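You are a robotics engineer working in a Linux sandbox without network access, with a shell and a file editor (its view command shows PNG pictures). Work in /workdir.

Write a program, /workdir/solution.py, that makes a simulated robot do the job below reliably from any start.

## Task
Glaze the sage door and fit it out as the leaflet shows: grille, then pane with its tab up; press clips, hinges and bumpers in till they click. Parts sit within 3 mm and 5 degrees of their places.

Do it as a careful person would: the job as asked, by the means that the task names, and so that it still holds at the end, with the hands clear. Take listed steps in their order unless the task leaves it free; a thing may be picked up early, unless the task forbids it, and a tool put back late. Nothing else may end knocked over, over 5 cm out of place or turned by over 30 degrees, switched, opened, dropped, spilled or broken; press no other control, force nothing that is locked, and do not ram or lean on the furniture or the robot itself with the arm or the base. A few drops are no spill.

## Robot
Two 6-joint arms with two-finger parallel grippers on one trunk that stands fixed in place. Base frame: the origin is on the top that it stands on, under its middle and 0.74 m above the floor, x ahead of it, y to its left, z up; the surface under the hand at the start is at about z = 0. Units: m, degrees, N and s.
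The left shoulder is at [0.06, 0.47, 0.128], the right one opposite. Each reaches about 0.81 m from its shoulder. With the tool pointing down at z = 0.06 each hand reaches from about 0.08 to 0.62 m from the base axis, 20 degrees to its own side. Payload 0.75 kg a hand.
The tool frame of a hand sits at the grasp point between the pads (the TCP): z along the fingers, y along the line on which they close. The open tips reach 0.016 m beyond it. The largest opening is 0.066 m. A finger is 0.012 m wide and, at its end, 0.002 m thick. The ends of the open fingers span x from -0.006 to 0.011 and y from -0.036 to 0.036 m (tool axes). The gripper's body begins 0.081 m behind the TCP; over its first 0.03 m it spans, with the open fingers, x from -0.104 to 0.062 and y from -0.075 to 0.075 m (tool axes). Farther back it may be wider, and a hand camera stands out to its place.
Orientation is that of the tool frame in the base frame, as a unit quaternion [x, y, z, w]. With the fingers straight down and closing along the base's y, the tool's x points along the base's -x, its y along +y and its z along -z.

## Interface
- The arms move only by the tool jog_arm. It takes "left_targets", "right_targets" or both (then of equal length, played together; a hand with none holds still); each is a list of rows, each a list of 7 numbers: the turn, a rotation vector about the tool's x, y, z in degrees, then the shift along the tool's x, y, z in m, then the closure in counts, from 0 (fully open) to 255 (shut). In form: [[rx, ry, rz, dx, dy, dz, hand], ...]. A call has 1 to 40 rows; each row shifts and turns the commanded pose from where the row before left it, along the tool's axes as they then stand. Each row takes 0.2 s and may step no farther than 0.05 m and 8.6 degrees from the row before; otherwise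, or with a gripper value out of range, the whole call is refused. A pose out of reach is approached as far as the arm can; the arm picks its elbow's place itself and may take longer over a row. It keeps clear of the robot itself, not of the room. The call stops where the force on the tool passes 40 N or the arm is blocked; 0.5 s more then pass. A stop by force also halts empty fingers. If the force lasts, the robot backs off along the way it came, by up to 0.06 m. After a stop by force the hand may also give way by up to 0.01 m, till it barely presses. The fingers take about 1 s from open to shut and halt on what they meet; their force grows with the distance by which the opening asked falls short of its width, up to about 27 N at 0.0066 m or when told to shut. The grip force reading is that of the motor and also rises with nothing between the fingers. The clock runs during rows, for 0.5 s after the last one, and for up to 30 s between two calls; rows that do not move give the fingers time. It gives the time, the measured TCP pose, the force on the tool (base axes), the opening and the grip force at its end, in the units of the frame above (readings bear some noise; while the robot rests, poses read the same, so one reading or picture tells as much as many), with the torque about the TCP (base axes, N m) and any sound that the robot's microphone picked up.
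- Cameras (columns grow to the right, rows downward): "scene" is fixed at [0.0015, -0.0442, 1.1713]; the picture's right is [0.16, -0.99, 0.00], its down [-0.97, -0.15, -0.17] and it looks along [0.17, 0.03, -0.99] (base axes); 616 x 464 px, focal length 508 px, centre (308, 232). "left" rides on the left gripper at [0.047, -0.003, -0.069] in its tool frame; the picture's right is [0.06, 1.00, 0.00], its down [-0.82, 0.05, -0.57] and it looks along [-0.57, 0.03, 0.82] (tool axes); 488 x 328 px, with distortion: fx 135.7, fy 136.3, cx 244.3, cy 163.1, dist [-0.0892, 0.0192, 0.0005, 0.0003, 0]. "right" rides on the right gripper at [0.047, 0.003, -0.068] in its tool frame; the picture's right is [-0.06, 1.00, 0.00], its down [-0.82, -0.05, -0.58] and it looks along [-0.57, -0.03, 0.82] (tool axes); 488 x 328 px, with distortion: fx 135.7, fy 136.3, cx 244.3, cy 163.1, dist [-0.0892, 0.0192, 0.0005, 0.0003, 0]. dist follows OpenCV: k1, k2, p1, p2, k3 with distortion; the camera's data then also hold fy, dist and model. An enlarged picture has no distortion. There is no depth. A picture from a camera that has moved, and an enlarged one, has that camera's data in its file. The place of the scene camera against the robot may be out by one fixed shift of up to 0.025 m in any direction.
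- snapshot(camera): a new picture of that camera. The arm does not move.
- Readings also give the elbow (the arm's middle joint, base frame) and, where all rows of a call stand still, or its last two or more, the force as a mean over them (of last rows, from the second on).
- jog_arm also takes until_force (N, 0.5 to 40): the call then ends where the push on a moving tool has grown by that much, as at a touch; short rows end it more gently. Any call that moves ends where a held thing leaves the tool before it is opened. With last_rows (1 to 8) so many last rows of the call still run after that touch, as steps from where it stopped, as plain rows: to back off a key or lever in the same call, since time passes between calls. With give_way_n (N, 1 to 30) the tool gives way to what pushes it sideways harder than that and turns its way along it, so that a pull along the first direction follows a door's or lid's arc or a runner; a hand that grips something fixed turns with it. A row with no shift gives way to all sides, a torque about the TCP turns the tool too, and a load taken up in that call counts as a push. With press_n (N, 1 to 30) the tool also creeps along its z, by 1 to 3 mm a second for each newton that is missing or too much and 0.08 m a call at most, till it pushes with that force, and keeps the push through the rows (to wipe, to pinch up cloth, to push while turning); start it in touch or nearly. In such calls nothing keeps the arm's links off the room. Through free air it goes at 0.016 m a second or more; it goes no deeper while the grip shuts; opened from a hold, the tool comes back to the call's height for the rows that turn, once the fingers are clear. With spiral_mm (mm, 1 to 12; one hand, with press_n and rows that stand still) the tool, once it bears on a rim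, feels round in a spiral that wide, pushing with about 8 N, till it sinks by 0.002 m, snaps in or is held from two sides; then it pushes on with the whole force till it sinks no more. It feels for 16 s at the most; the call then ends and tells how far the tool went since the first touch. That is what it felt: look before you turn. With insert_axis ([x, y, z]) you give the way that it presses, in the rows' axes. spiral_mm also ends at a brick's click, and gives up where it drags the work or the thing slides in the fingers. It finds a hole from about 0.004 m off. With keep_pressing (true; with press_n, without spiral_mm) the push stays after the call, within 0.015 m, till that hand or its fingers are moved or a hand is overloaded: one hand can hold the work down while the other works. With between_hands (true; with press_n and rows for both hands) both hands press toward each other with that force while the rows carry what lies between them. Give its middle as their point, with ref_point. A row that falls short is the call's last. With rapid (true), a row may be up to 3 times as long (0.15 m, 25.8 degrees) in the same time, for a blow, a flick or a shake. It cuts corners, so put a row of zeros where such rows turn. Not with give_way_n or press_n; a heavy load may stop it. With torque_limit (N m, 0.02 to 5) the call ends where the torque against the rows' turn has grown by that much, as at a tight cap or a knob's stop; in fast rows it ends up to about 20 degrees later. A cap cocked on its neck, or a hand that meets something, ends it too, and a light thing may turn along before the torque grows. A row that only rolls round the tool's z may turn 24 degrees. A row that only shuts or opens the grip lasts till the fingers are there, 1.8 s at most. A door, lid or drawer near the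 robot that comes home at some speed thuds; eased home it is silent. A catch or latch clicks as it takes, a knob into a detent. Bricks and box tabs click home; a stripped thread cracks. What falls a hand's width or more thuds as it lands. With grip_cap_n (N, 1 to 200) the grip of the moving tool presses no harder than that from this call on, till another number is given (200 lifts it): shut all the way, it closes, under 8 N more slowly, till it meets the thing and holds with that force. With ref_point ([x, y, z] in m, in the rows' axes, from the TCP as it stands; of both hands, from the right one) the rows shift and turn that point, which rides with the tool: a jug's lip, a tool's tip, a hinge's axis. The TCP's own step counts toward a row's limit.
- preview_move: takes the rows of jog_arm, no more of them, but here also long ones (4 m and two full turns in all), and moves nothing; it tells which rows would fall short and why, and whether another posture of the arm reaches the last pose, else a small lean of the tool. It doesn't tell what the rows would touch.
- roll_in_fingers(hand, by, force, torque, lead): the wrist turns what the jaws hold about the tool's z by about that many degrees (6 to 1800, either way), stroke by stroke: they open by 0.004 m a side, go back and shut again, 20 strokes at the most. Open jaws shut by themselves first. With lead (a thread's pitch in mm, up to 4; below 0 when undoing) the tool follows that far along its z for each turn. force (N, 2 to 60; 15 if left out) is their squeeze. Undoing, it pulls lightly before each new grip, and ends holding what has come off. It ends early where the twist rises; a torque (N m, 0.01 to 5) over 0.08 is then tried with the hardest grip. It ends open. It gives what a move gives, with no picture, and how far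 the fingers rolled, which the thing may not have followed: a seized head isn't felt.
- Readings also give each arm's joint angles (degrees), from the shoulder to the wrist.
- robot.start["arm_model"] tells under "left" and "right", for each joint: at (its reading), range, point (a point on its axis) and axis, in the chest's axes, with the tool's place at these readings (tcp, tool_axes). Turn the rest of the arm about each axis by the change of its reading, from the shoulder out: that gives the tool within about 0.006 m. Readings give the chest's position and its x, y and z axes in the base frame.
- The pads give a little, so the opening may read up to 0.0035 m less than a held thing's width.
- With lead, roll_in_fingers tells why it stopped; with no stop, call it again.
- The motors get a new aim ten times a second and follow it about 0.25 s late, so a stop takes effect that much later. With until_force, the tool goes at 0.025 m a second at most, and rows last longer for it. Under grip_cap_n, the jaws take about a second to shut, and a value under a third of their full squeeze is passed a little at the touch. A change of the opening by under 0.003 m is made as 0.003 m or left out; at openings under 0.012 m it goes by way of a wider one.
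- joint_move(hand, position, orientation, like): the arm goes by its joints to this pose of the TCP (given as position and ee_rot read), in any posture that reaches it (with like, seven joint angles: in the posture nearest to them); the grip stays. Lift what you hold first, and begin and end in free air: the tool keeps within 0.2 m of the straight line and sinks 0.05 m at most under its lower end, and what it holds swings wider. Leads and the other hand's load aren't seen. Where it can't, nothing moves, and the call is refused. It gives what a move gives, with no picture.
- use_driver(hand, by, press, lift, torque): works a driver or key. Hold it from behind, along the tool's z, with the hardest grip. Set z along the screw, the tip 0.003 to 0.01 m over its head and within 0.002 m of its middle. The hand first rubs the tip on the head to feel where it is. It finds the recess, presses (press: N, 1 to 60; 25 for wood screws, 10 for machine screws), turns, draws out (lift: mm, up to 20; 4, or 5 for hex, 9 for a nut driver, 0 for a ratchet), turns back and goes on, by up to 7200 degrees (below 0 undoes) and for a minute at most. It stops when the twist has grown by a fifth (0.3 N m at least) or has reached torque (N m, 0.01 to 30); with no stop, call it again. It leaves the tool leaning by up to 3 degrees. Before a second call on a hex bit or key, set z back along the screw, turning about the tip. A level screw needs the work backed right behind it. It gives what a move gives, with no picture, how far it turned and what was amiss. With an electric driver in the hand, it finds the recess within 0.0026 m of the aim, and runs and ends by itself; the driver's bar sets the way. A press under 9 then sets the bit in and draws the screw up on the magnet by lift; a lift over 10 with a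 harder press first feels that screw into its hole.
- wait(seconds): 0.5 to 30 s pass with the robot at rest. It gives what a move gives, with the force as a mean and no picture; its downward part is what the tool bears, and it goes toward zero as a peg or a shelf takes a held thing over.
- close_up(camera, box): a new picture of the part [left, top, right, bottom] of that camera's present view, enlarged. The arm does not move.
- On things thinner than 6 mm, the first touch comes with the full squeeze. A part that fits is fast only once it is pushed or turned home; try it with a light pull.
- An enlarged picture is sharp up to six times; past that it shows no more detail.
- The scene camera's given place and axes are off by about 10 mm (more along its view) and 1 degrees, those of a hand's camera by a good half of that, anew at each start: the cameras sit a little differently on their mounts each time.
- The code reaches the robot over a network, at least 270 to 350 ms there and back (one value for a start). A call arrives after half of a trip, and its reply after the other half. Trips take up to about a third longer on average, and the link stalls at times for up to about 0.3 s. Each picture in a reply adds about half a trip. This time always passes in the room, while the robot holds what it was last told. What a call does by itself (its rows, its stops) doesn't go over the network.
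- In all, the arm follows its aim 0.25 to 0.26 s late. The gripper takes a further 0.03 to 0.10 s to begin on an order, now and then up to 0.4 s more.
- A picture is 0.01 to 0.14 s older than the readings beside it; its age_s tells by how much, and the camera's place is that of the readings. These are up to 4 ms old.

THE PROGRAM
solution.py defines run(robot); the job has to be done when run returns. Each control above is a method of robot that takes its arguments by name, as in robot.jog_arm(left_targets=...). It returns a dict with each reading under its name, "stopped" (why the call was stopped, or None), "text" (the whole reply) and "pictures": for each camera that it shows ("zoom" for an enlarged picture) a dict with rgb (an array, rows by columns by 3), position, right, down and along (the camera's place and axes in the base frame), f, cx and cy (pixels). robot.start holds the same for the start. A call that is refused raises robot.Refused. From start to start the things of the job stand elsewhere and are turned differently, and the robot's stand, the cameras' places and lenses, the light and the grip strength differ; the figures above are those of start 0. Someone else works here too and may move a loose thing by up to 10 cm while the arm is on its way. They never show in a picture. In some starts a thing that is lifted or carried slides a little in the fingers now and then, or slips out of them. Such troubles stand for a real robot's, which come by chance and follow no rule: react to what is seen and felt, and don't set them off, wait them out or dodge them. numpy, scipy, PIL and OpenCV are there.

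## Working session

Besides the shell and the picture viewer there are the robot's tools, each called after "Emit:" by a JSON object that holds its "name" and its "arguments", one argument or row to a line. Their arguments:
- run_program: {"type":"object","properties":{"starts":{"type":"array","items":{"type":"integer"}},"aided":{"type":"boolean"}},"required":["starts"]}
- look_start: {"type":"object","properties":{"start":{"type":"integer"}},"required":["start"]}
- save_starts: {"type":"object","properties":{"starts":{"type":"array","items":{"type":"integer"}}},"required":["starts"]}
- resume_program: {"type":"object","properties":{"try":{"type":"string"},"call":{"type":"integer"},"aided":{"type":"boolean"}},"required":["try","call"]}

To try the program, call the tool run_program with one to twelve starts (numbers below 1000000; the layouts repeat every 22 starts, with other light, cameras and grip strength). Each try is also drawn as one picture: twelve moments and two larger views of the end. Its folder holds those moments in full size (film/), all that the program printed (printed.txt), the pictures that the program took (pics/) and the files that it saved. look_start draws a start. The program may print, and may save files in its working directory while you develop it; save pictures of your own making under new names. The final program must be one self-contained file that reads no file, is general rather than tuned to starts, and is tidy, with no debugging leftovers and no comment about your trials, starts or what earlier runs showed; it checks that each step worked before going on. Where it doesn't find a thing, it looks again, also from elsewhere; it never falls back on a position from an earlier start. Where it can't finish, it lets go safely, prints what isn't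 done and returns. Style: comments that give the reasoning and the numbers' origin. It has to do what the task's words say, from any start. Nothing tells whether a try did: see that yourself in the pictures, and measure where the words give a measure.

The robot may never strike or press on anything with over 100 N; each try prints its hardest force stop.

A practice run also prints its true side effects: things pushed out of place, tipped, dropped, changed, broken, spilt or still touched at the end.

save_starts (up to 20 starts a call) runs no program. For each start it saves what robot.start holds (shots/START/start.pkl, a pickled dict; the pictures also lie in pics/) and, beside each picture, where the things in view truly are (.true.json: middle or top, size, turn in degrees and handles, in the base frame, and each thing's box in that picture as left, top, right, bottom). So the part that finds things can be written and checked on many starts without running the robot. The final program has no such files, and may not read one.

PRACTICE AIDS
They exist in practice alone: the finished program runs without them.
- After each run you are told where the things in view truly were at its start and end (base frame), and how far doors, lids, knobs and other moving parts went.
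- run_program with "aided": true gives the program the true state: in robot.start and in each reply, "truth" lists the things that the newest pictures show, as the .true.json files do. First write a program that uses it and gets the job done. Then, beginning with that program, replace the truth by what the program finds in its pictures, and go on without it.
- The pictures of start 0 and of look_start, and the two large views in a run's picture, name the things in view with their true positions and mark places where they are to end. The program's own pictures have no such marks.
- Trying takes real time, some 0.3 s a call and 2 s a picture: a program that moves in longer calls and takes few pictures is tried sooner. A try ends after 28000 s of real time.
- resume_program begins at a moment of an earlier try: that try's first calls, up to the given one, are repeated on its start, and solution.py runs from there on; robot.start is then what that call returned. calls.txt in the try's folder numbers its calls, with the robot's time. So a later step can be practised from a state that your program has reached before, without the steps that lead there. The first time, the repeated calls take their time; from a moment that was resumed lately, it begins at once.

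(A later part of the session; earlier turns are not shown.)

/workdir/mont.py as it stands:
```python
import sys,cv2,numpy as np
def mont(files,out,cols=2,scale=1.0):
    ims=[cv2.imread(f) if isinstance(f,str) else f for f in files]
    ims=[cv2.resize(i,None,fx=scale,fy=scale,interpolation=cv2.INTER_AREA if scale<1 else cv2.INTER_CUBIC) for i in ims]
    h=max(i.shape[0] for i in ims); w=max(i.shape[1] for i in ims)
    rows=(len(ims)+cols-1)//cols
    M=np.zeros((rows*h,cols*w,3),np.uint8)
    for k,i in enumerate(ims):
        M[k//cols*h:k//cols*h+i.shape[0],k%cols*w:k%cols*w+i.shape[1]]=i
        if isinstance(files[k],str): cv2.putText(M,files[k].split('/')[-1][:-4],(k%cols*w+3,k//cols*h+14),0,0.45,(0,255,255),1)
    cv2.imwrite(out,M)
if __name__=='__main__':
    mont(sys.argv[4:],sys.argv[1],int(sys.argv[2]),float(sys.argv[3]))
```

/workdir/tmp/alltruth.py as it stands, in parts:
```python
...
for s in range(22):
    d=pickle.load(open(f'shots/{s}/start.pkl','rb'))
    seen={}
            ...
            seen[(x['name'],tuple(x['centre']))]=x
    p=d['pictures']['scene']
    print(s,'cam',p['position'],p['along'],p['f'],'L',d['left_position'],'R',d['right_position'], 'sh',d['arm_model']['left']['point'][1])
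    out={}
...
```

View /workdir/tmp/a.png

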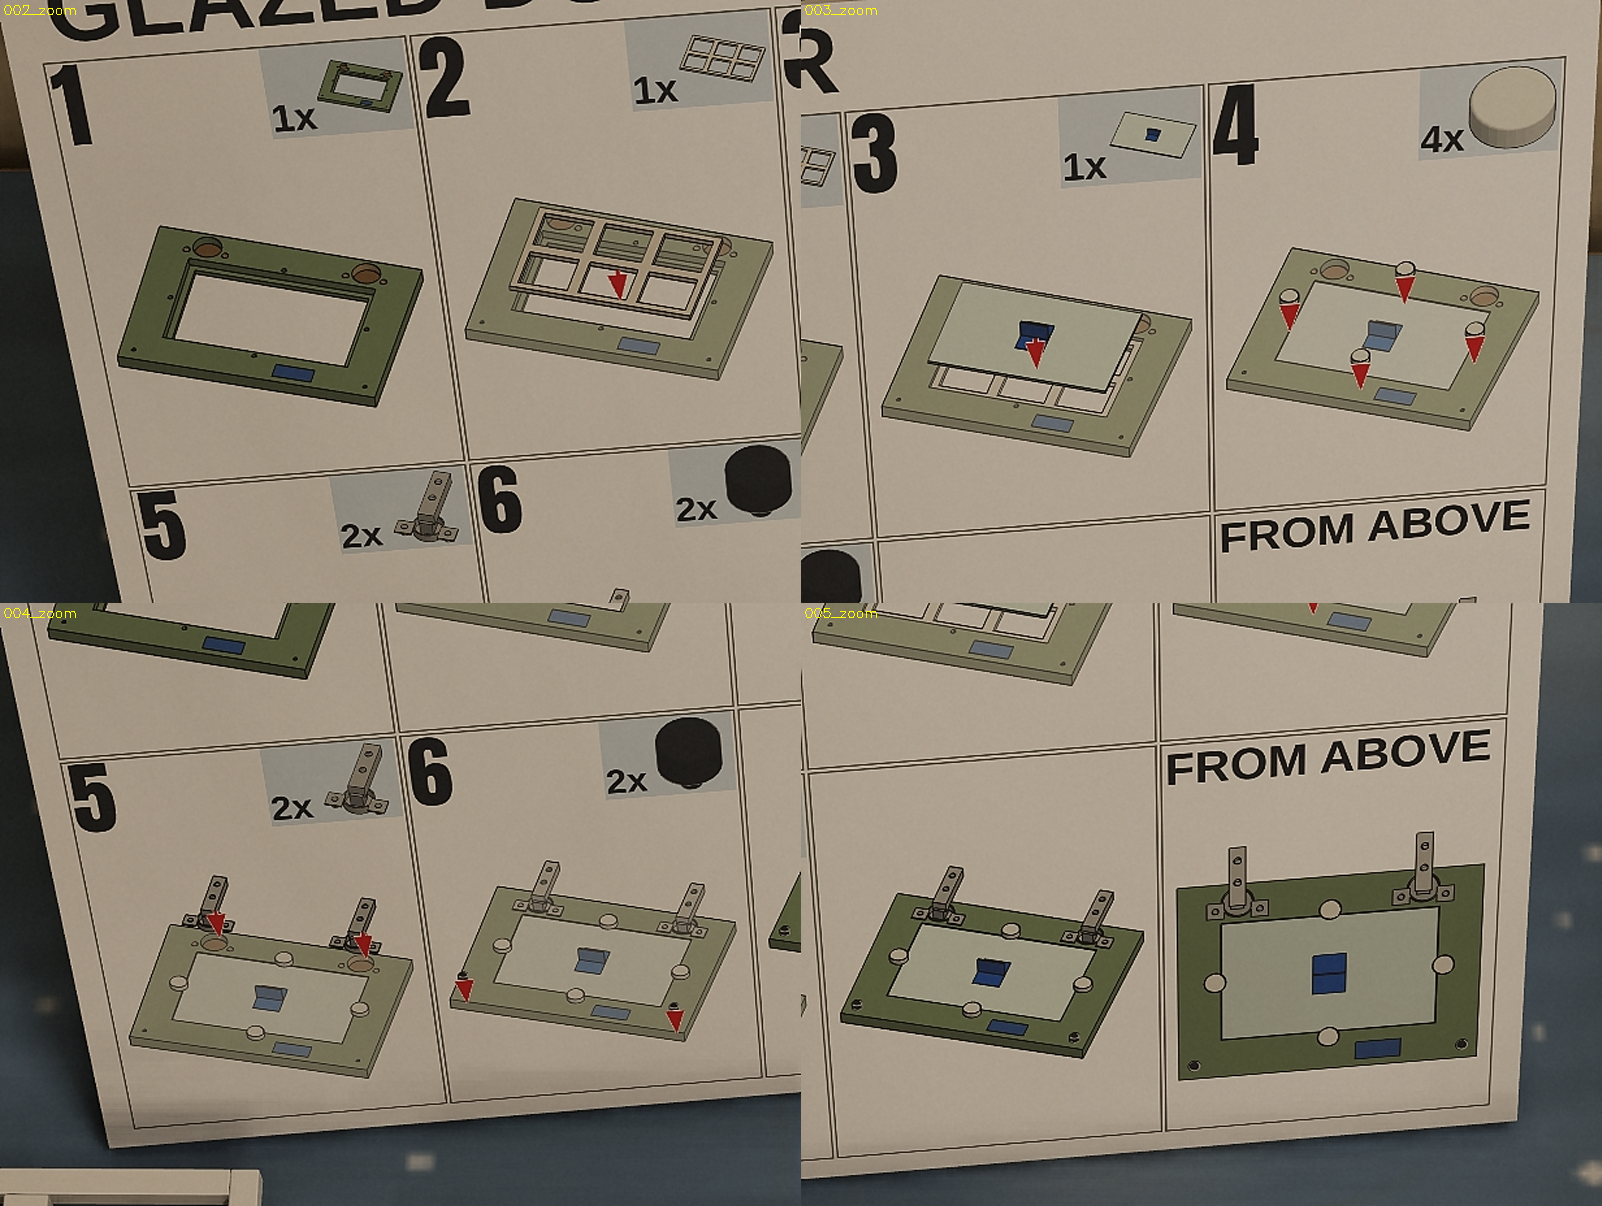

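View /workdir/tmp/b.png

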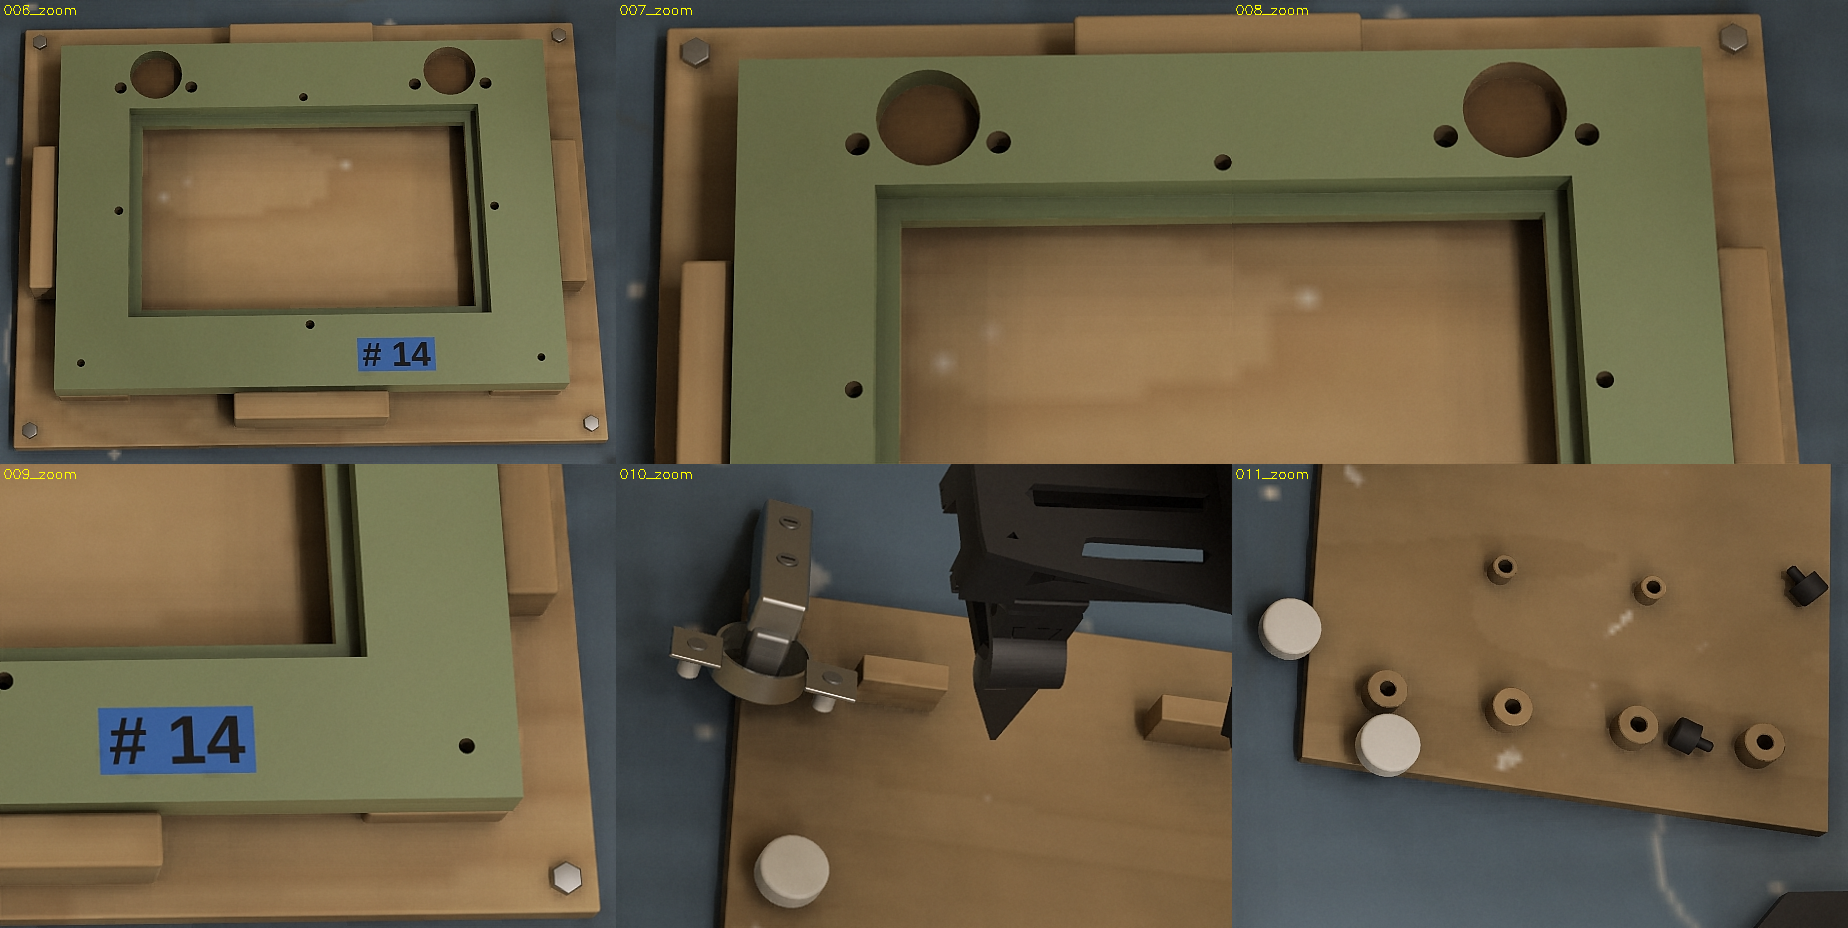

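View /workdir/tmp/c.png

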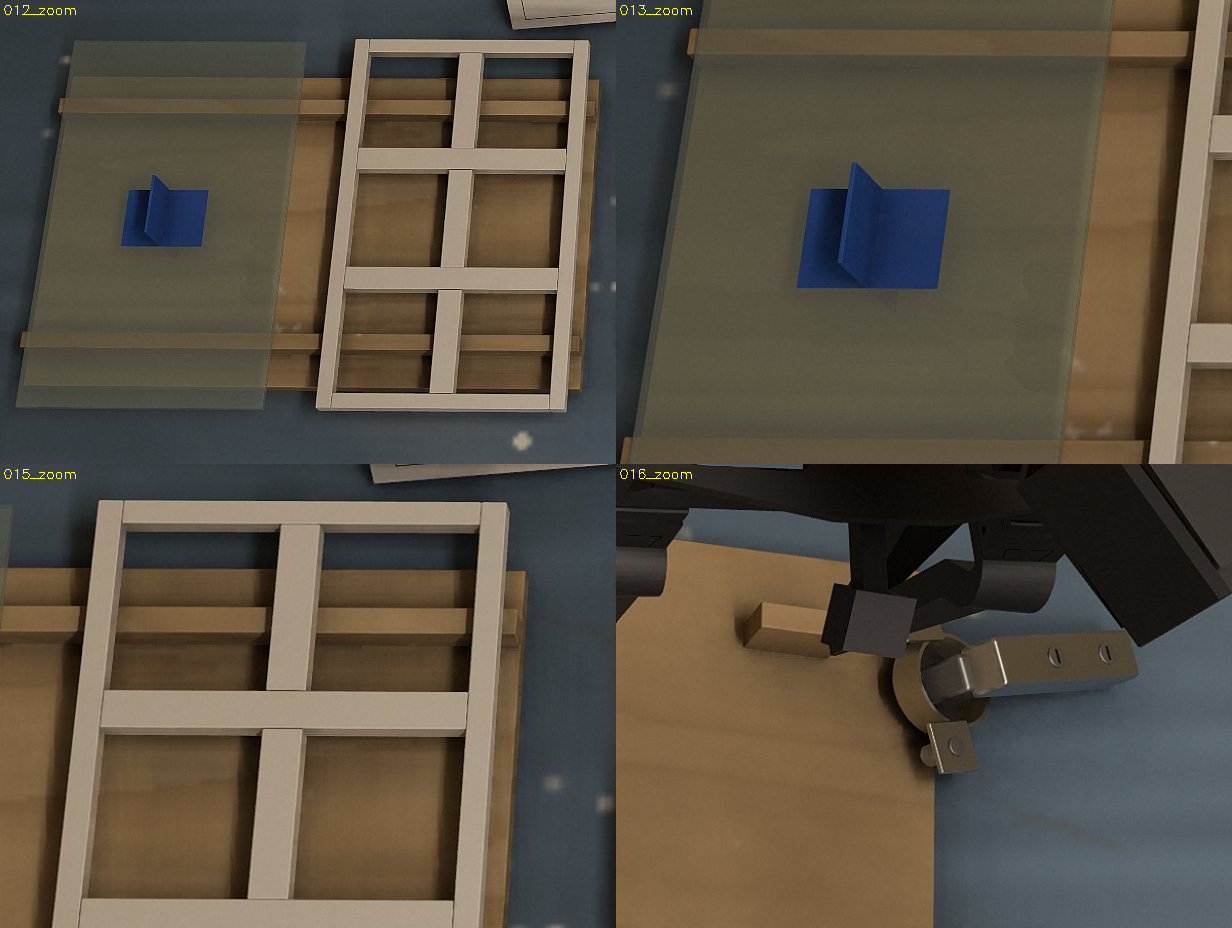

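View /workdir/runs/005_start12/film.png

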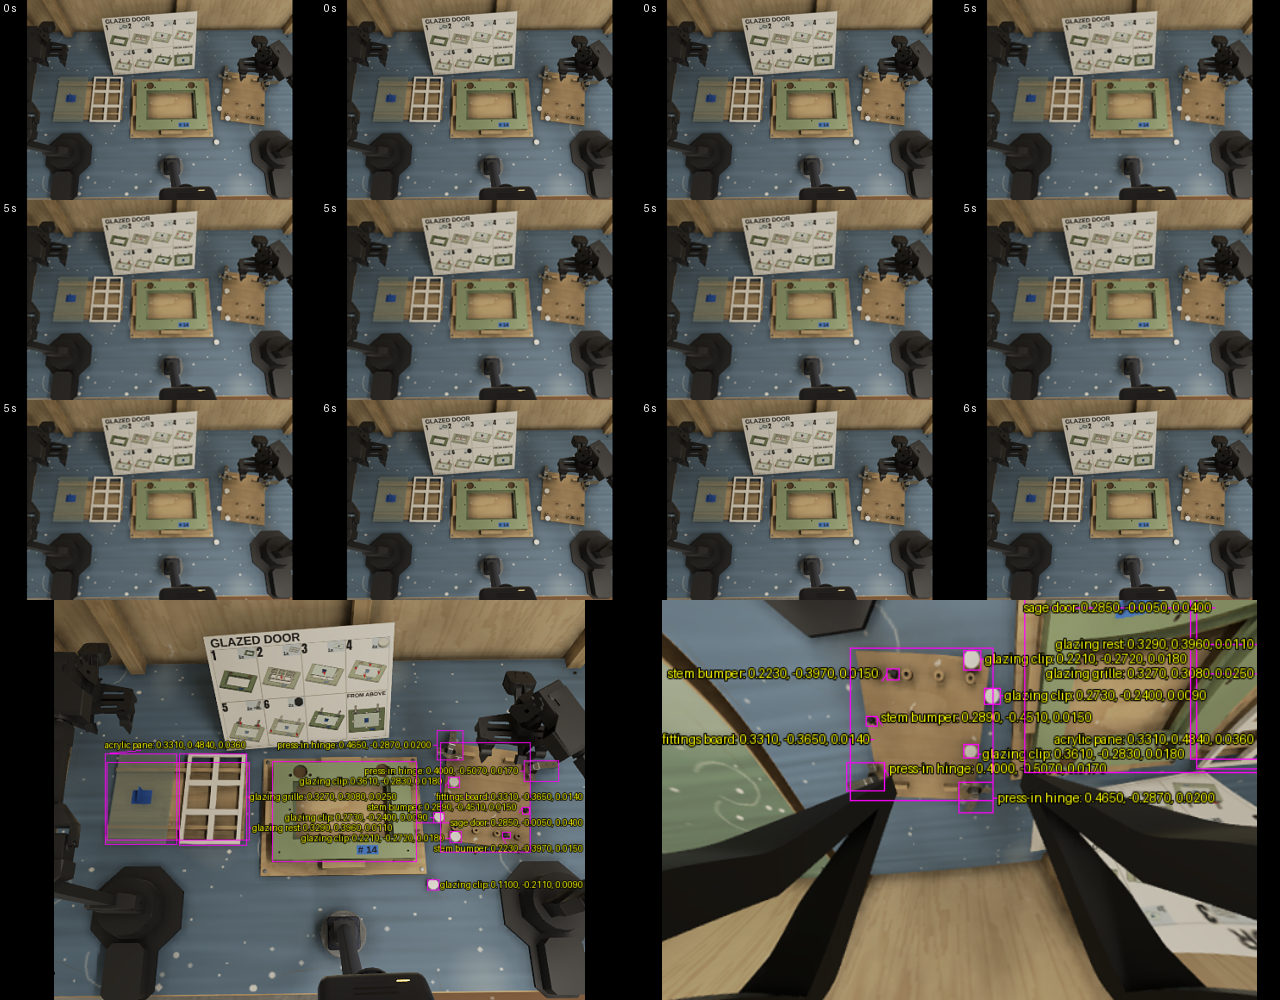

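```bash
cd /workdir; cat > tmp/cams.py <<'E'
import pickle,json,numpy as np,cv2,sys
sys.path.insert(0,'.')
from mont import mont
from scipy.spatial.transform import Rotation as Ro
np.set_printoptions(precision=3,suppress=True,linewidth=200)
ims=[]
for s in range(22):
    d=pickle.load(open(f'shots/{s}/start.pkl','rb'))
    for h in ('left','right'):
        p=d['pictures'][h]; R=Ro.from_quat(d[h+'_ee_rot']).as_matrix()
        print(s,h[0],R.T@(p['position']-d[h+'_position']),R.T@p['along'],R.T@p['right'],p['f'],p['rgb'].shape[:2],p.get('dist'),p.get('model'),d[h+'_width'], list(d['pictures']) if h=='left' and len(d['pictures'])!=3 else '')
    im=cv2.resize(d['pictures']['right']['rgb'][:,:,::-1],(366,246),interpolation=cv2.INTER_AREA); cv2.putText(im,str(s),(5,25),0,0.8,(0,0,255),2); ims.append(im)
mont(ims,'tmp/a.png',5)
E
python3 tmp/cams.py
```

```text
0 l [ 0.047 -0.003 -0.068] [-0.572  0.035  0.819] [ 0.06   0.998 -0.   ] 135.7 (328, 488) [-0.089  0.019  0.001  0.     0.   ] radial 0.0659 
0 r [ 0.047  0.002 -0.068] [-0.574 -0.034  0.818] [-0.06   0.998 -0.001] 135.7 (328, 488) [-0.089  0.019  0.001  0.     0.   ] radial 0.0659 
1 l [ 0.047 -0.002 -0.068] [-0.576  0.034  0.817] [0.06  0.998 0.001] 135.7 (328, 488) [-0.089  0.019  0.001  0.     0.   ] radial 0.0659 
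1 r [ 0.046  0.004 -0.069] [-0.574 -0.035  0.818] [-0.06   0.998  0.   ] 135.7 (328, 488) [-0.089  0.019  0.001  0.     0.   ] radial 0.0659 
2 l [ 0.047 -0.003 -0.068] [-0.574  0.036  0.818] [ 0.061  0.998 -0.001] 135.7 (328, 488) [-0.089  0.019  0.001  0.     0.   ] radial 0.066 
2 r [ 0.047  0.001 -0.069] [-0.576 -0.032  0.817] [-0.06   0.998 -0.003] 135.7 (328, 488) [-0.089  0.019  0.001  0.     0.   ] radial 0.066 
3 l [ 0.048 -0.003 -0.068] [-0.575  0.034  0.818] [0.061 0.998 0.001] 135.7 (328, 488) [-0.089  0.019  0.001  0.     0.   ] radial 0.066 
3 r [ 0.048  0.004 -0.068] [-0.575 -0.035  0.818] [-0.06   0.998  0.001] 135.7 (328, 488) [-0.089  0.019  0.001  0.     0.   ] radial 0.066 
4 l [ 0.047 -0.003 -0.068] [-0.574  0.036  0.818] [ 0.061  0.998 -0.001] 135.7 (328, 488) [-0.089  0.019  0.001  0.     0.   ] radial 0.066 
4 r [ 0.046  0.002 -0.069] [-0.574 -0.036  0.818] [-0.061  0.998  0.001] 135.7 (328, 488) [-0.089  0.019  0.001  0.     0.   ] radial 0.066 
5 l [ 0.047 -0.003 -0.068] [-0.573  0.035  0.819] [0.062 0.998 0.001] 135.7 (328, 488) [-0.089  0.019  0.001  0.     0.   ] radial 0.0661 
5 r [ 0.047  0.004 -0.069] [-0.574 -0.034  0.818] [-0.058  0.998  0.001] 135.7 (328, 488) [-0.089  0.019  0.001  0.     0.   ] radial 0.0661 
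6 l [ 0.047 -0.003 -0.068] [-0.576  0.034  0.817] [0.061 0.998 0.002] 135.7 (328, 488) [-0.089  0.019  0.001  0.     0.   ] radial 0.0661 
6 r [ 0.047  0.002 -0.069] [-0.574 -0.035  0.818] [-0.059  0.998  0.001] 135.7 (328, 488) [-0.089  0.019  0.001  0.     0.   ] radial 0.0661 
7 l [ 0.047 -0.003 -0.068] [-0.573  0.036  0.818] [ 0.059  0.998 -0.003] 135.7 (328, 488) [-0.089  0.019  0.001  0.     0.   ] radial 0.066 
7 r [ 0.048  0.003 -0.069] [-0.575 -0.033  0.818] [-0.06   0.998 -0.002] 135.7 (328, 488) [-0.089  0.019  0.001  0.     0.   ] radial 0.066 
8 l [ 0.048 -0.003 -0.069] [-0.572  0.034  0.819] [ 0.059  0.998 -0.   ] 135.7 (328, 488) [-0.089  0.019  0.001  0.     0.   ] radial 0.066 
8 r [ 0.048  0.003 -0.069] [-0.571 -0.036  0.82 ] [-0.06   0.998  0.002] 135.7 (328, 488) [-0.089  0.019  0.001  0.     0.   ] radial 0.066 
9 l [ 0.047 -0.003 -0.069] [-0.575  0.034  0.818] [0.06  0.998 0.001] 135.7 (328, 488) [-0.089  0.019  0.001  0.     0.   ] radial 0.066 
9 r [ 0.048  0.003 -0.069] [-0.574 -0.037  0.818] [-0.061  0.998  0.003] 135.7 (328, 488) [-0.089  0.019  0.001  0.     0.   ] radial 0.066 
10 l [ 0.047 -0.003 -0.068] [-0.574  0.034  0.818] [0.06  0.998 0.001] 135.7 (328, 488) [-0.089  0.019  0.001  0.     0.   ] radial 0.0659 
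10 r [ 0.048  0.004 -0.069] [-0.573 -0.034  0.819] [-0.059  0.998 -0.   ] 135.7 (328, 488) [-0.089  0.019  0.001  0.     0.   ] radial 0.0659 
11 l [ 0.047 -0.003 -0.069] [-0.573  0.036  0.819] [ 0.06   0.998 -0.002] 135.7 (328, 488) [-0.089  0.019  0.001  0.     0.   ] radial 0.0659 
11 r [ 0.048  0.003 -0.069] [-0.573 -0.033  0.819] [-0.06   0.998 -0.001] 135.7 (328, 488) [-0.089  0.019  0.001  0.     0.   ] radial 0.0659 
12 l [ 0.047 -0.003 -0.068] [-0.575  0.035  0.817] [ 0.061  0.998 -0.   ] 135.7 (328, 488) [-0.089  0.019  0.001  0.     0.   ] radial 0.066 
12 r [ 0.046  0.001 -0.069] [-0.575 -0.032  0.818] [-0.059  0.998 -0.002] 135.7 (328, 488) [-0.089  0.019  0.001  0.     0.   ] radial 0.066 
13 l [ 0.047 -0.003 -0.069] [-0.574  0.034  0.818] [0.061 0.998 0.001] 135.7 (328, 488) [-0.089  0.019  0.001  0.     0.   ] radial 0.066 
13 r [ 0.047  0.004 -0.069] [-0.574 -0.036  0.818] [-0.06   0.998  0.001] 135.7 (328, 488) [-0.089  0.019  0.001  0.     0.   ] radial 0.066 
14 l [ 0.047 -0.002 -0.068] [-0.575  0.034  0.817] [0.06  0.998 0.001] 135.7 (328, 488) [-0.089  0.019  0.001  0.     0.   ] radial 0.0661 
14 r [ 0.047  0.004 -0.069] [-0.574 -0.037  0.818] [-0.06   0.998  0.002] 135.7 (328, 488) [-0.089  0.019  0.001  0.     0.   ] radial 0.0661 
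15 l [ 0.045 -0.003 -0.066] [-0.573  0.036  0.819] [ 0.06   0.998 -0.001] 135.7 (328, 488) [-0.089  0.019  0.001  0.     0.   ] radial 0.0661 
15 r [ 0.047  0.002 -0.069] [-0.573 -0.035  0.819] [-0.061  0.998 -0.   ] 135.7 (328, 488) [-0.089  0.019  0.001  0.     0.   ] radial 0.0661 
16 l [ 0.047 -0.003 -0.069] [-0.574  0.034  0.818] [0.06  0.998 0.001] 135.7 (328, 488) [-0.089  0.019  0.001  0.     0.   ] radial 0.066 
16 r [ 0.046  0.003 -0.068] [-0.574 -0.035  0.818] [-0.06   0.998  0.001] 135.7 (328, 488) [-0.089  0.019  0.001  0.     0.   ] radial 0.066 
17 l [ 0.047 -0.003 -0.069] [-0.573  0.035  0.819] [0.06  0.998 0.   ] 135.7 (328, 488) [-0.089  0.019  0.001  0.     0.   ] radial 0.0661 
17 r [ 0.047  0.004 -0.069] [-0.574 -0.034  0.818] [-0.059  0.998  0.001] 135.7 (328, 488) [-0.089  0.019  0.001  0.     0.   ] radial 0.0661 
18 l [ 0.048 -0.003 -0.068] [-0.572  0.035  0.819] [ 0.06   0.998 -0.001] 135.7 (328, 488) [-0.089  0.019  0.001  0.     0.   ] radial 0.0659 
18 r [ 0.047  0.004 -0.069] [-0.573 -0.036  0.818] [-0.061  0.998  0.001] 135.7 (328, 488) [-0.089  0.019  0.001  0.     0.   ] radial 0.0659 
19 l [ 0.047 -0.003 -0.069] [-0.571  0.034  0.82 ] [0.06  0.998 0.   ] 135.7 (328, 488) [-0.089  0.019  0.001  0.     0.   ] radial 0.066 
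19 r [ 0.047  0.004 -0.069] [-0.573 -0.034  0.819] [-0.06   0.998  0.   ] 135.7 (328, 488) [-0.089  0.019  0.001  0.     0.   ] radial 0.066 
20 l [ 0.047 -0.003 -0.069] [-0.573  0.035  0.819] [ 0.06   0.998 -0.001] 135.7 (328, 488) [-0.089  0.019  0.001  0.     0.   ] radial 0.0659 
20 r [ 0.048  0.003 -0.069] [-0.572 -0.034  0.819] [-0.061  0.998 -0.001] 135.7 (328, 488) [-0.089  0.019  0.001  0.     0.   ] radial 0.0659 
21 l [ 0.047 -0.003 -0.068] [-0.574  0.035  0.818] [ 0.059  0.998 -0.001] 135.7 (328, 488) [-0.089  0.019  0.001  0.     0.   ] radial 0.0659 
21 r [ 0.047  0.002 -0.069] [-0.573 -0.035  0.819] [-0.062  0.998 -0.001] 135.7 (328, 488) [-0.089  0.019  0.001  0.     0.   ] radial 0.0659 
```

View /workdir/tmp/a.png

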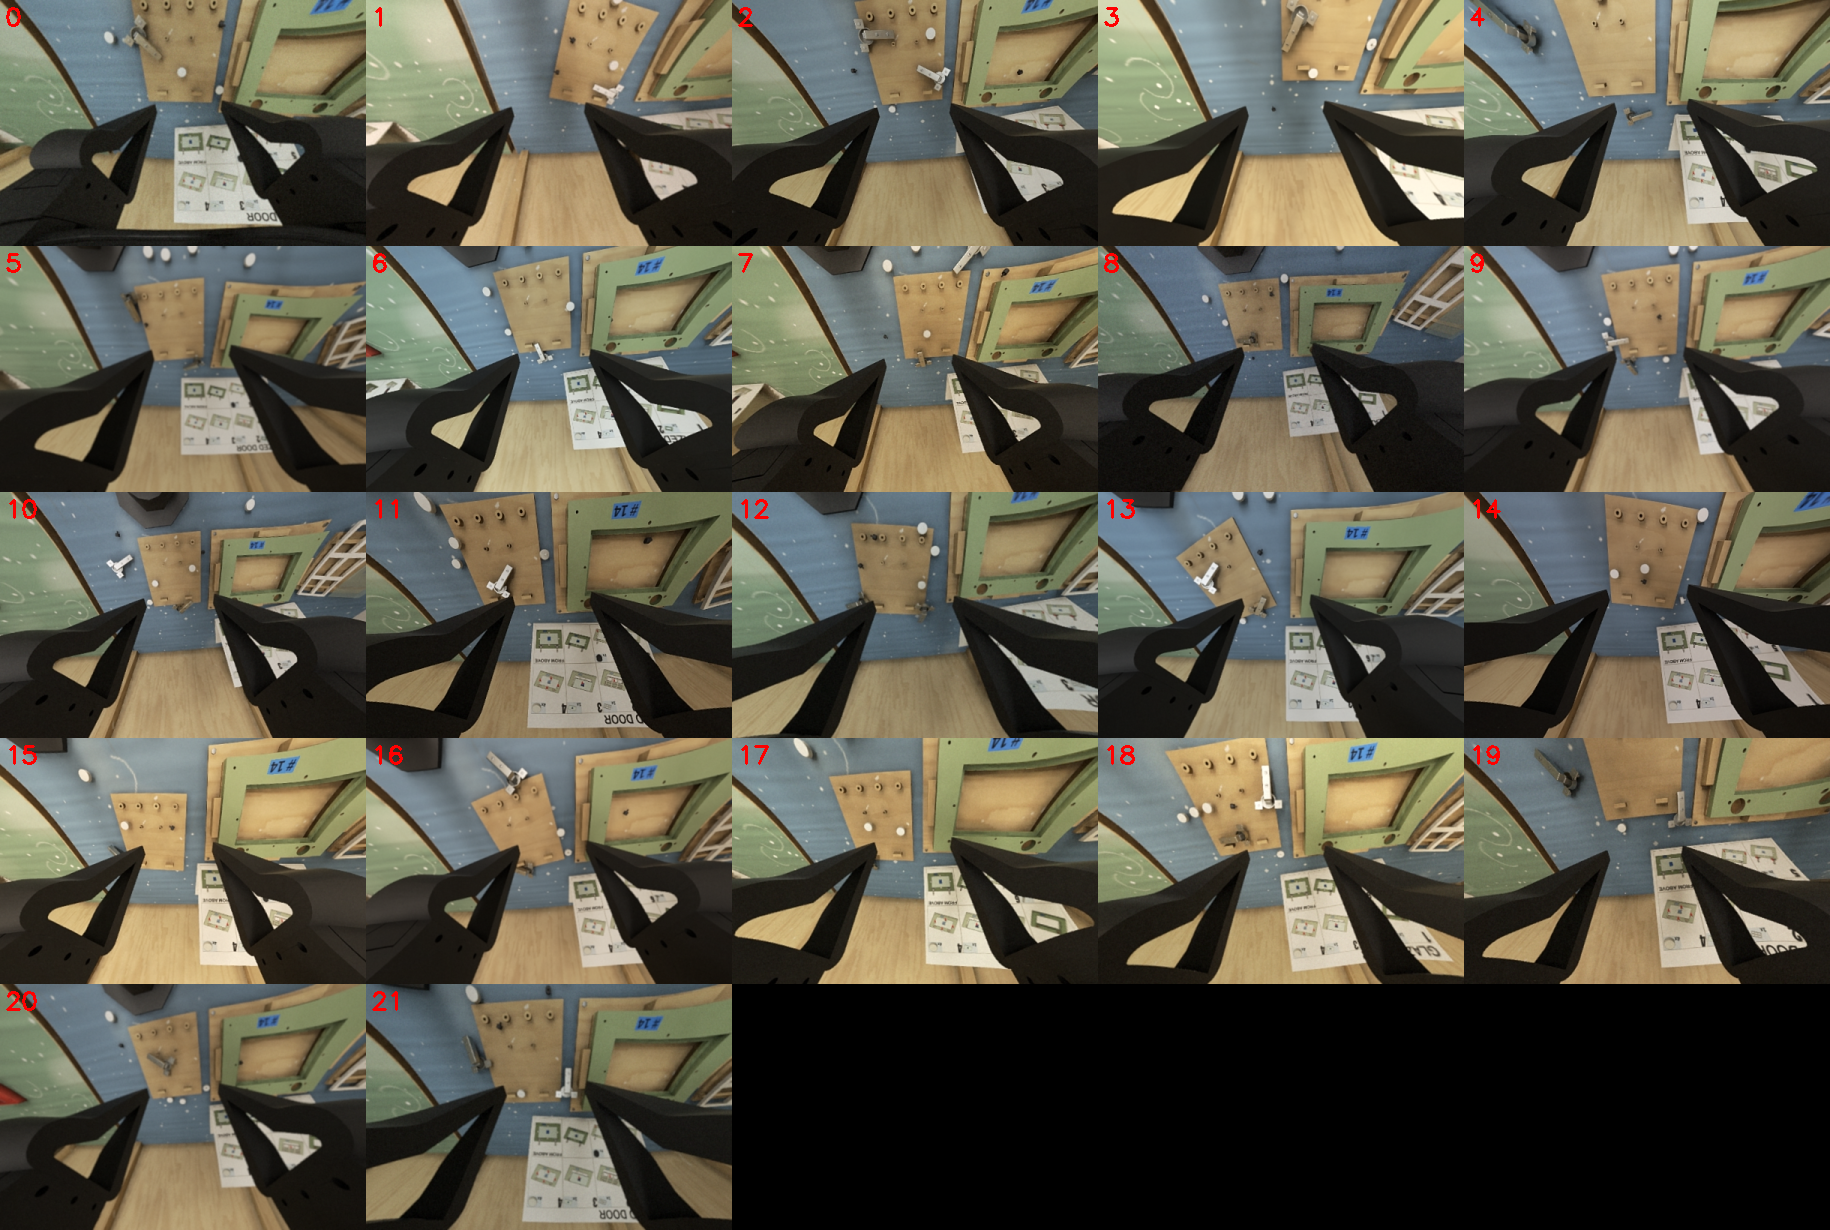

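```bash
cd /workdir; cat > tmp/doorgeo.py <<'E'
import cv2,json,numpy as np
from scipy.optimize import least_squares
from scipy.spatial.transform import Rotation as Ro
np.set_printoptions(precision=4,suppress=True,linewidth=200)
D='runs/005_start12/pics/'
def load(n):
    j=json.load(open(D+n+'.json')); j['im']=cv2.imread(D+n+'.png'); return j
c=load('006_zoom')
R0=np.array([c['right'],c['down'],c['along']]); p0=np.array(c['position'])
# corners of the top face
px=np.array([[61.5,45.2],[543.5,38.8],[569.3,382.3],[54,389.3]])
W=np.array([[.405,.16,.05],[.405,-.17,.05],[.165,-.17,.05],[.165,.16,.05]])
def proj(c,R,p,W):
    q=(W-p)@R.T; return q[:,:2]/q[:,2:]*c['f']+[c['cx']-.5,c['cy']-.5]
def f(x):
    R=R0@Ro.from_rotvec(x[:3]).as_matrix(); p=p0+x[3:]
    return np.r_[(proj(c,R,p,W)-px).ravel(),x[:3]/0.017*.3,x[3:]/0.015*.3]
s=least_squares(f,np.zeros(6)); print(s.x,s.fun)
R=R0@Ro.from_rotvec(s.x[:3]).as_matrix(); p=p0+s.x[3:]
def rect(c,z,x0,x1,y0,y1,res=4000):
    xs=np.arange(x1,x0,-1/res); ys=np.arange(y1,y0,-1/res)
    X,Y=np.meshgrid(xs,ys,indexing='ij'); P=np.c_[X.ravel(),Y.ravel(),np.full(X.size,z)]
    uv=proj(c,R,p,P).reshape(*X.shape,2).astype(np.float32)
    return cv2.remap(c['im'],uv[...,0],uv[...,1],cv2.INTER_CUBIC)
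im=rect(c,.05,.285-.15,.285+.15,-.005-.2,-.005+.2)
for n in ('007_zoom','008_zoom','009_zoom'):
    a=rect(load(n),.05,.285-.15,.285+.15,-.005-.2,-.005+.2); m=cv2.erode((a.sum(2)>0).astype(np.uint8),np.ones((9,9)))>0; im[m]=a[m]
cv2.imwrite('tmp/a.png',im)
b,g,r=cv2.split(im.astype(np.float32))
m=((g<r+2)|(g<55)).astype(np.uint8)
n,l,st,ce=cv2.connectedComponentsWithStats(m)
for i in range(1,n):
    if st[i,4]>100: print(st[i],'x %.1f y %.1f d %.1f'%(150-ce[i,1]/4,200-ce[i,0]/4,np.sqrt(st[i,4]/np.pi)/2))
gr=im.astype(float).sum(2)
for name,prof,off in (('y',gr[500:540].mean(0),200),('x',gr[:,650:700].mean(1),150)):
    d=np.abs(np.gradient(prof)); 
    print(name,[(round(off-i/4,2),round(d[i])) for i in range(2,len(d)-2) if d[i]==d[i-2:i+3].max() and d[i]>4])
print(p)
E
python3 tmp/doorgeo.py
```

```text
[-0.0114  0.0146 -0.0108  0.0146 -0.0063 -0.0178] [ 0.3018  0.0082 -0.5444 -0.2983  0.2815  0.4311 -0.053  -0.1629 -0.2018  0.258  -0.1915  0.2915 -0.1262 -0.3565]
[ 38   0  32  14 371] x 148.6 y 186.8 d 5.4
[1261    0  339    6 1147] x 149.6 y -169.3 d 9.6
[     0     36   1563   1164 526269] x -17.8 y 13.1 d 204.6
[350 126  16  19 114] x 116.3 y 110.9 d 3.0
[1020  129   37   49  523] x 112.0 y -59.9 d 6.5
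[637 135  21  29 163] x 112.4 y 38.0 d 3.6
[543 137  17  27 126] x 112.2 y 62.6 d 3.2
[605 141  26  18 112] x 112.8 y 45.5 d 3.0
[1050  144   20   21  101] x 111.5 y -64.7 d 2.8
[195 146  35  48 503] x 108.0 y 146.0 d 6.3
[597 163  44  39 373] x 104.8 y 45.0 d 5.4
[1380  167   24   18  131] x 106.2 y -148.1 d 3.2
[675 174  16  29 159] x 103.1 y 29.8 d 3.6
[238 176  28  45 377] x 100.8 y 137.3 d 5.5
[279 186  26  36 322] x 99.4 y 127.1 d 5.1
[986 188  27  34 220] x 99.6 y -49.4 d 4.2
[1406  188   14   32  182] x 99.4 y -153.1 d 3.8
[1074  196   30   18  123] x 98.9 y -72.2 d 3.1
[ 270  221   63   52 1445] x 88.2 y 124.8 d 10.7
[236 225  22  51 342] x 87.8 y 138.0 d 5.2
[ 474  228   39   37 1045] x 88.2 y 76.6 d 9.1
[1274  229   38   39 1021] x 88.2 y -123.4 d 9.0
[161 230  35  46 595] x 86.6 y 155.2 d 6.9
[1084  230   36   38 1016] x 88.0 y -75.4 d 9.0
[275 262  25  66 465] x 74.7 y 128.5 d 6.1
[785 268  29  28 549] x 79.7 y 0.5 d 6.6
[230 271  28  23 213] x 79.6 y 139.5 d 4.1
[204 279  15  21 111] x 78.1 y 147.1 d 3.0
[316 287  28  16 108] x 76.7 y 118.4 d 2.9
[1385  293   14   26  113] x 73.8 y -147.9 d 3.0
[ 223  304  114   94 3344] x 61.3 y 126.8 d 16.3
[254 309  17  20 137] x 70.9 y 134.2 d 3.3
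[   354    309    923    587 469956] x -4.9 y -2.8 d 193.4
[327 314  44  16 252] x 69.0 y 114.6 d 4.5
[1408  340   18   23  114] x 62.3 y -154.2 d 3.0
[ 156  344   76   65 1212] x 57.5 y 153.6 d 9.8
[225 368  20  24 173] x 55.3 y 141.2 d 3.7
[141 373  18  30 150] x 53.5 y 162.6 d 3.5
[1387  377   17   29  105] x 51.7 y -148.5 d 2.9
[1364  384   15   18  106] x 51.7 y -142.7 d 2.9
[ 198  392  121   48 1548] x 46.4 y 133.5 d 11.1
[1358  402   14   22  106] x 46.8 y -141.1 d 2.9
[186 409  16  27 180] x 44.0 y 151.7 d 3.8
[252 435  28  22 110] x 39.2 y 133.8 d 3.0
[164 438  47  62 877] x 33.1 y 154.2 d 8.4
[150 456  20  40 245] x 30.5 y 160.1 d 4.4
[218 457  23  21 161] x 32.9 y 142.7 d 3.6
[157 497  26  59 472] x 18.8 y 157.8 d 6.1
[1328  504   20   27  177] x 20.6 y -134.1 d 3.8
[1367  505   19   29  177] x 20.1 y -143.8 d 3.8
[294 507  21  15 115] x 21.5 y 123.8 d 3.0
[186 517  21  20 118] x 18.5 y 151.7 d 3.1
[1339  532   44   39  337] x 12.6 y -140.1 d 5.2
[ 279  538   47   81 1291] x 4.2 y 124.9 d 10.1
[321 563  13  20 110] x 6.9 y 118.1 d 3.0
[1323  562   28   40  344] x 4.6 y -134.3 d 5.2
[1283  585   26   27  502] x 0.3 y -124.0 d 6.3
[142 610  19  26 156] x -5.3 y 162.8 d 3.5
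[1384  612   27   21  164] x -5.4 y -149.2 d 3.6
[1329  614   25   20  225] x -5.7 y -135.0 d 4.2
[1350  615   60   51  548] x -10.8 y -144.8 d 6.6
[231 671  24  20 136] x -20.0 y 139.3 d 3.3
[234 721  21  17 121] x -32.5 y 139.1 d 3.1
[195 773  22  26 193] x -46.3 y 148.3 d 3.9
[182 788  26  22 216] x -49.7 y 152.1 d 4.1
[323 799  10  39 150] x -54.4 y 118.1 d 3.5
[1567  819   33  381 6331] x -117.6 y -197.1 d 22.4
[322 839  12  43 263] x -65.0 y 118.0 d 4.6
[329 879  84  19 374] x -72.1 y 108.2 d 5.5
[145 896  16  17 101] x -76.1 y 161.7 d 2.8
[784 902  29  27 554] x -78.9 y 0.5 d 6.6
[  7 923  16  89 913] x -91.3 y 196.6 d 8.5
[599 940  16  14 108] x -86.6 y 48.0 d 2.9
[625 948  18  17 152] x -89.1 y 41.2 d 3.5
[599 955  13  18 113] x -90.7 y 48.7 d 3.0
[ 934  969   47   61 1187] x -99.6 y -39.2 d 9.7
[1013  968   42   62 1153] x -100.4 y -58.1 d 9.6
[1059  968   48   62 1409] x -99.8 y -71.3 d 10.6
[329 970  18  36 211] x -97.0 y 115.5 d 4.1
[547 983  21  23 182] x -98.8 y 61.3 d 3.8
[195 999  24  25 437] x -102.8 y 148.6 d 5.9
[1380  998   24   24  405] x -102.5 y -147.8 d 5.7
[ 305 1014   20   15  123] x -105.5 y 121.0 d 3.1
[1430 1033   22   16  113] x -109.9 y -160.2 d 3.0
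[   0 1061    5  139  405] x -136.9 y 199.7 d 5.7
y [(199.5, 5), (198.0, 5), (196.75, 7), (194.75, 6), (190.5, 38), (183.25, 51), (171.0, 4), (170.0, 5), (168.5, 69), (165.75, 100), (118.5, 17), (117.75, 26), (114.5, 5), (110.0, 24), (109.25, 33), (80.5, 5), (-97.0, 22), (-98.75, 9), (-106.5, 67), (-107.75, 54), (-109.75, 4), (-111.0, 21), (-112.0, 22), (-113.5, 6), (-115.5, 43), (-117.5, 116), (-164.5, 75), (-166.5, 7), (-181.25, 26), (-185.75, 49)]
x [(139.5, 7), (134.25, 44), (125.0, 5), (122.0, 6), (120.0, 32), (73.0, 25), (69.25, 5), (67.5, 8), (61.25, 5), (59.75, 5), (57.25, 50), (54.25, 5), (53.0, 10), (51.75, 6), (-60.75, 5), (-69.75, 5), (-71.75, 11), (-72.75, 34), (-120.0, 95), (-123.25, 48), (-125.5, 5), (-126.75, 9), (-131.0, 6), (-138.75, 13), (-140.25, 39), (-141.5, 16), (-143.25, 5), (-145.75, 9), (-147.0, 13), (-148.5, 7)]
[-0.0758  0.0405  1.143 ]
```

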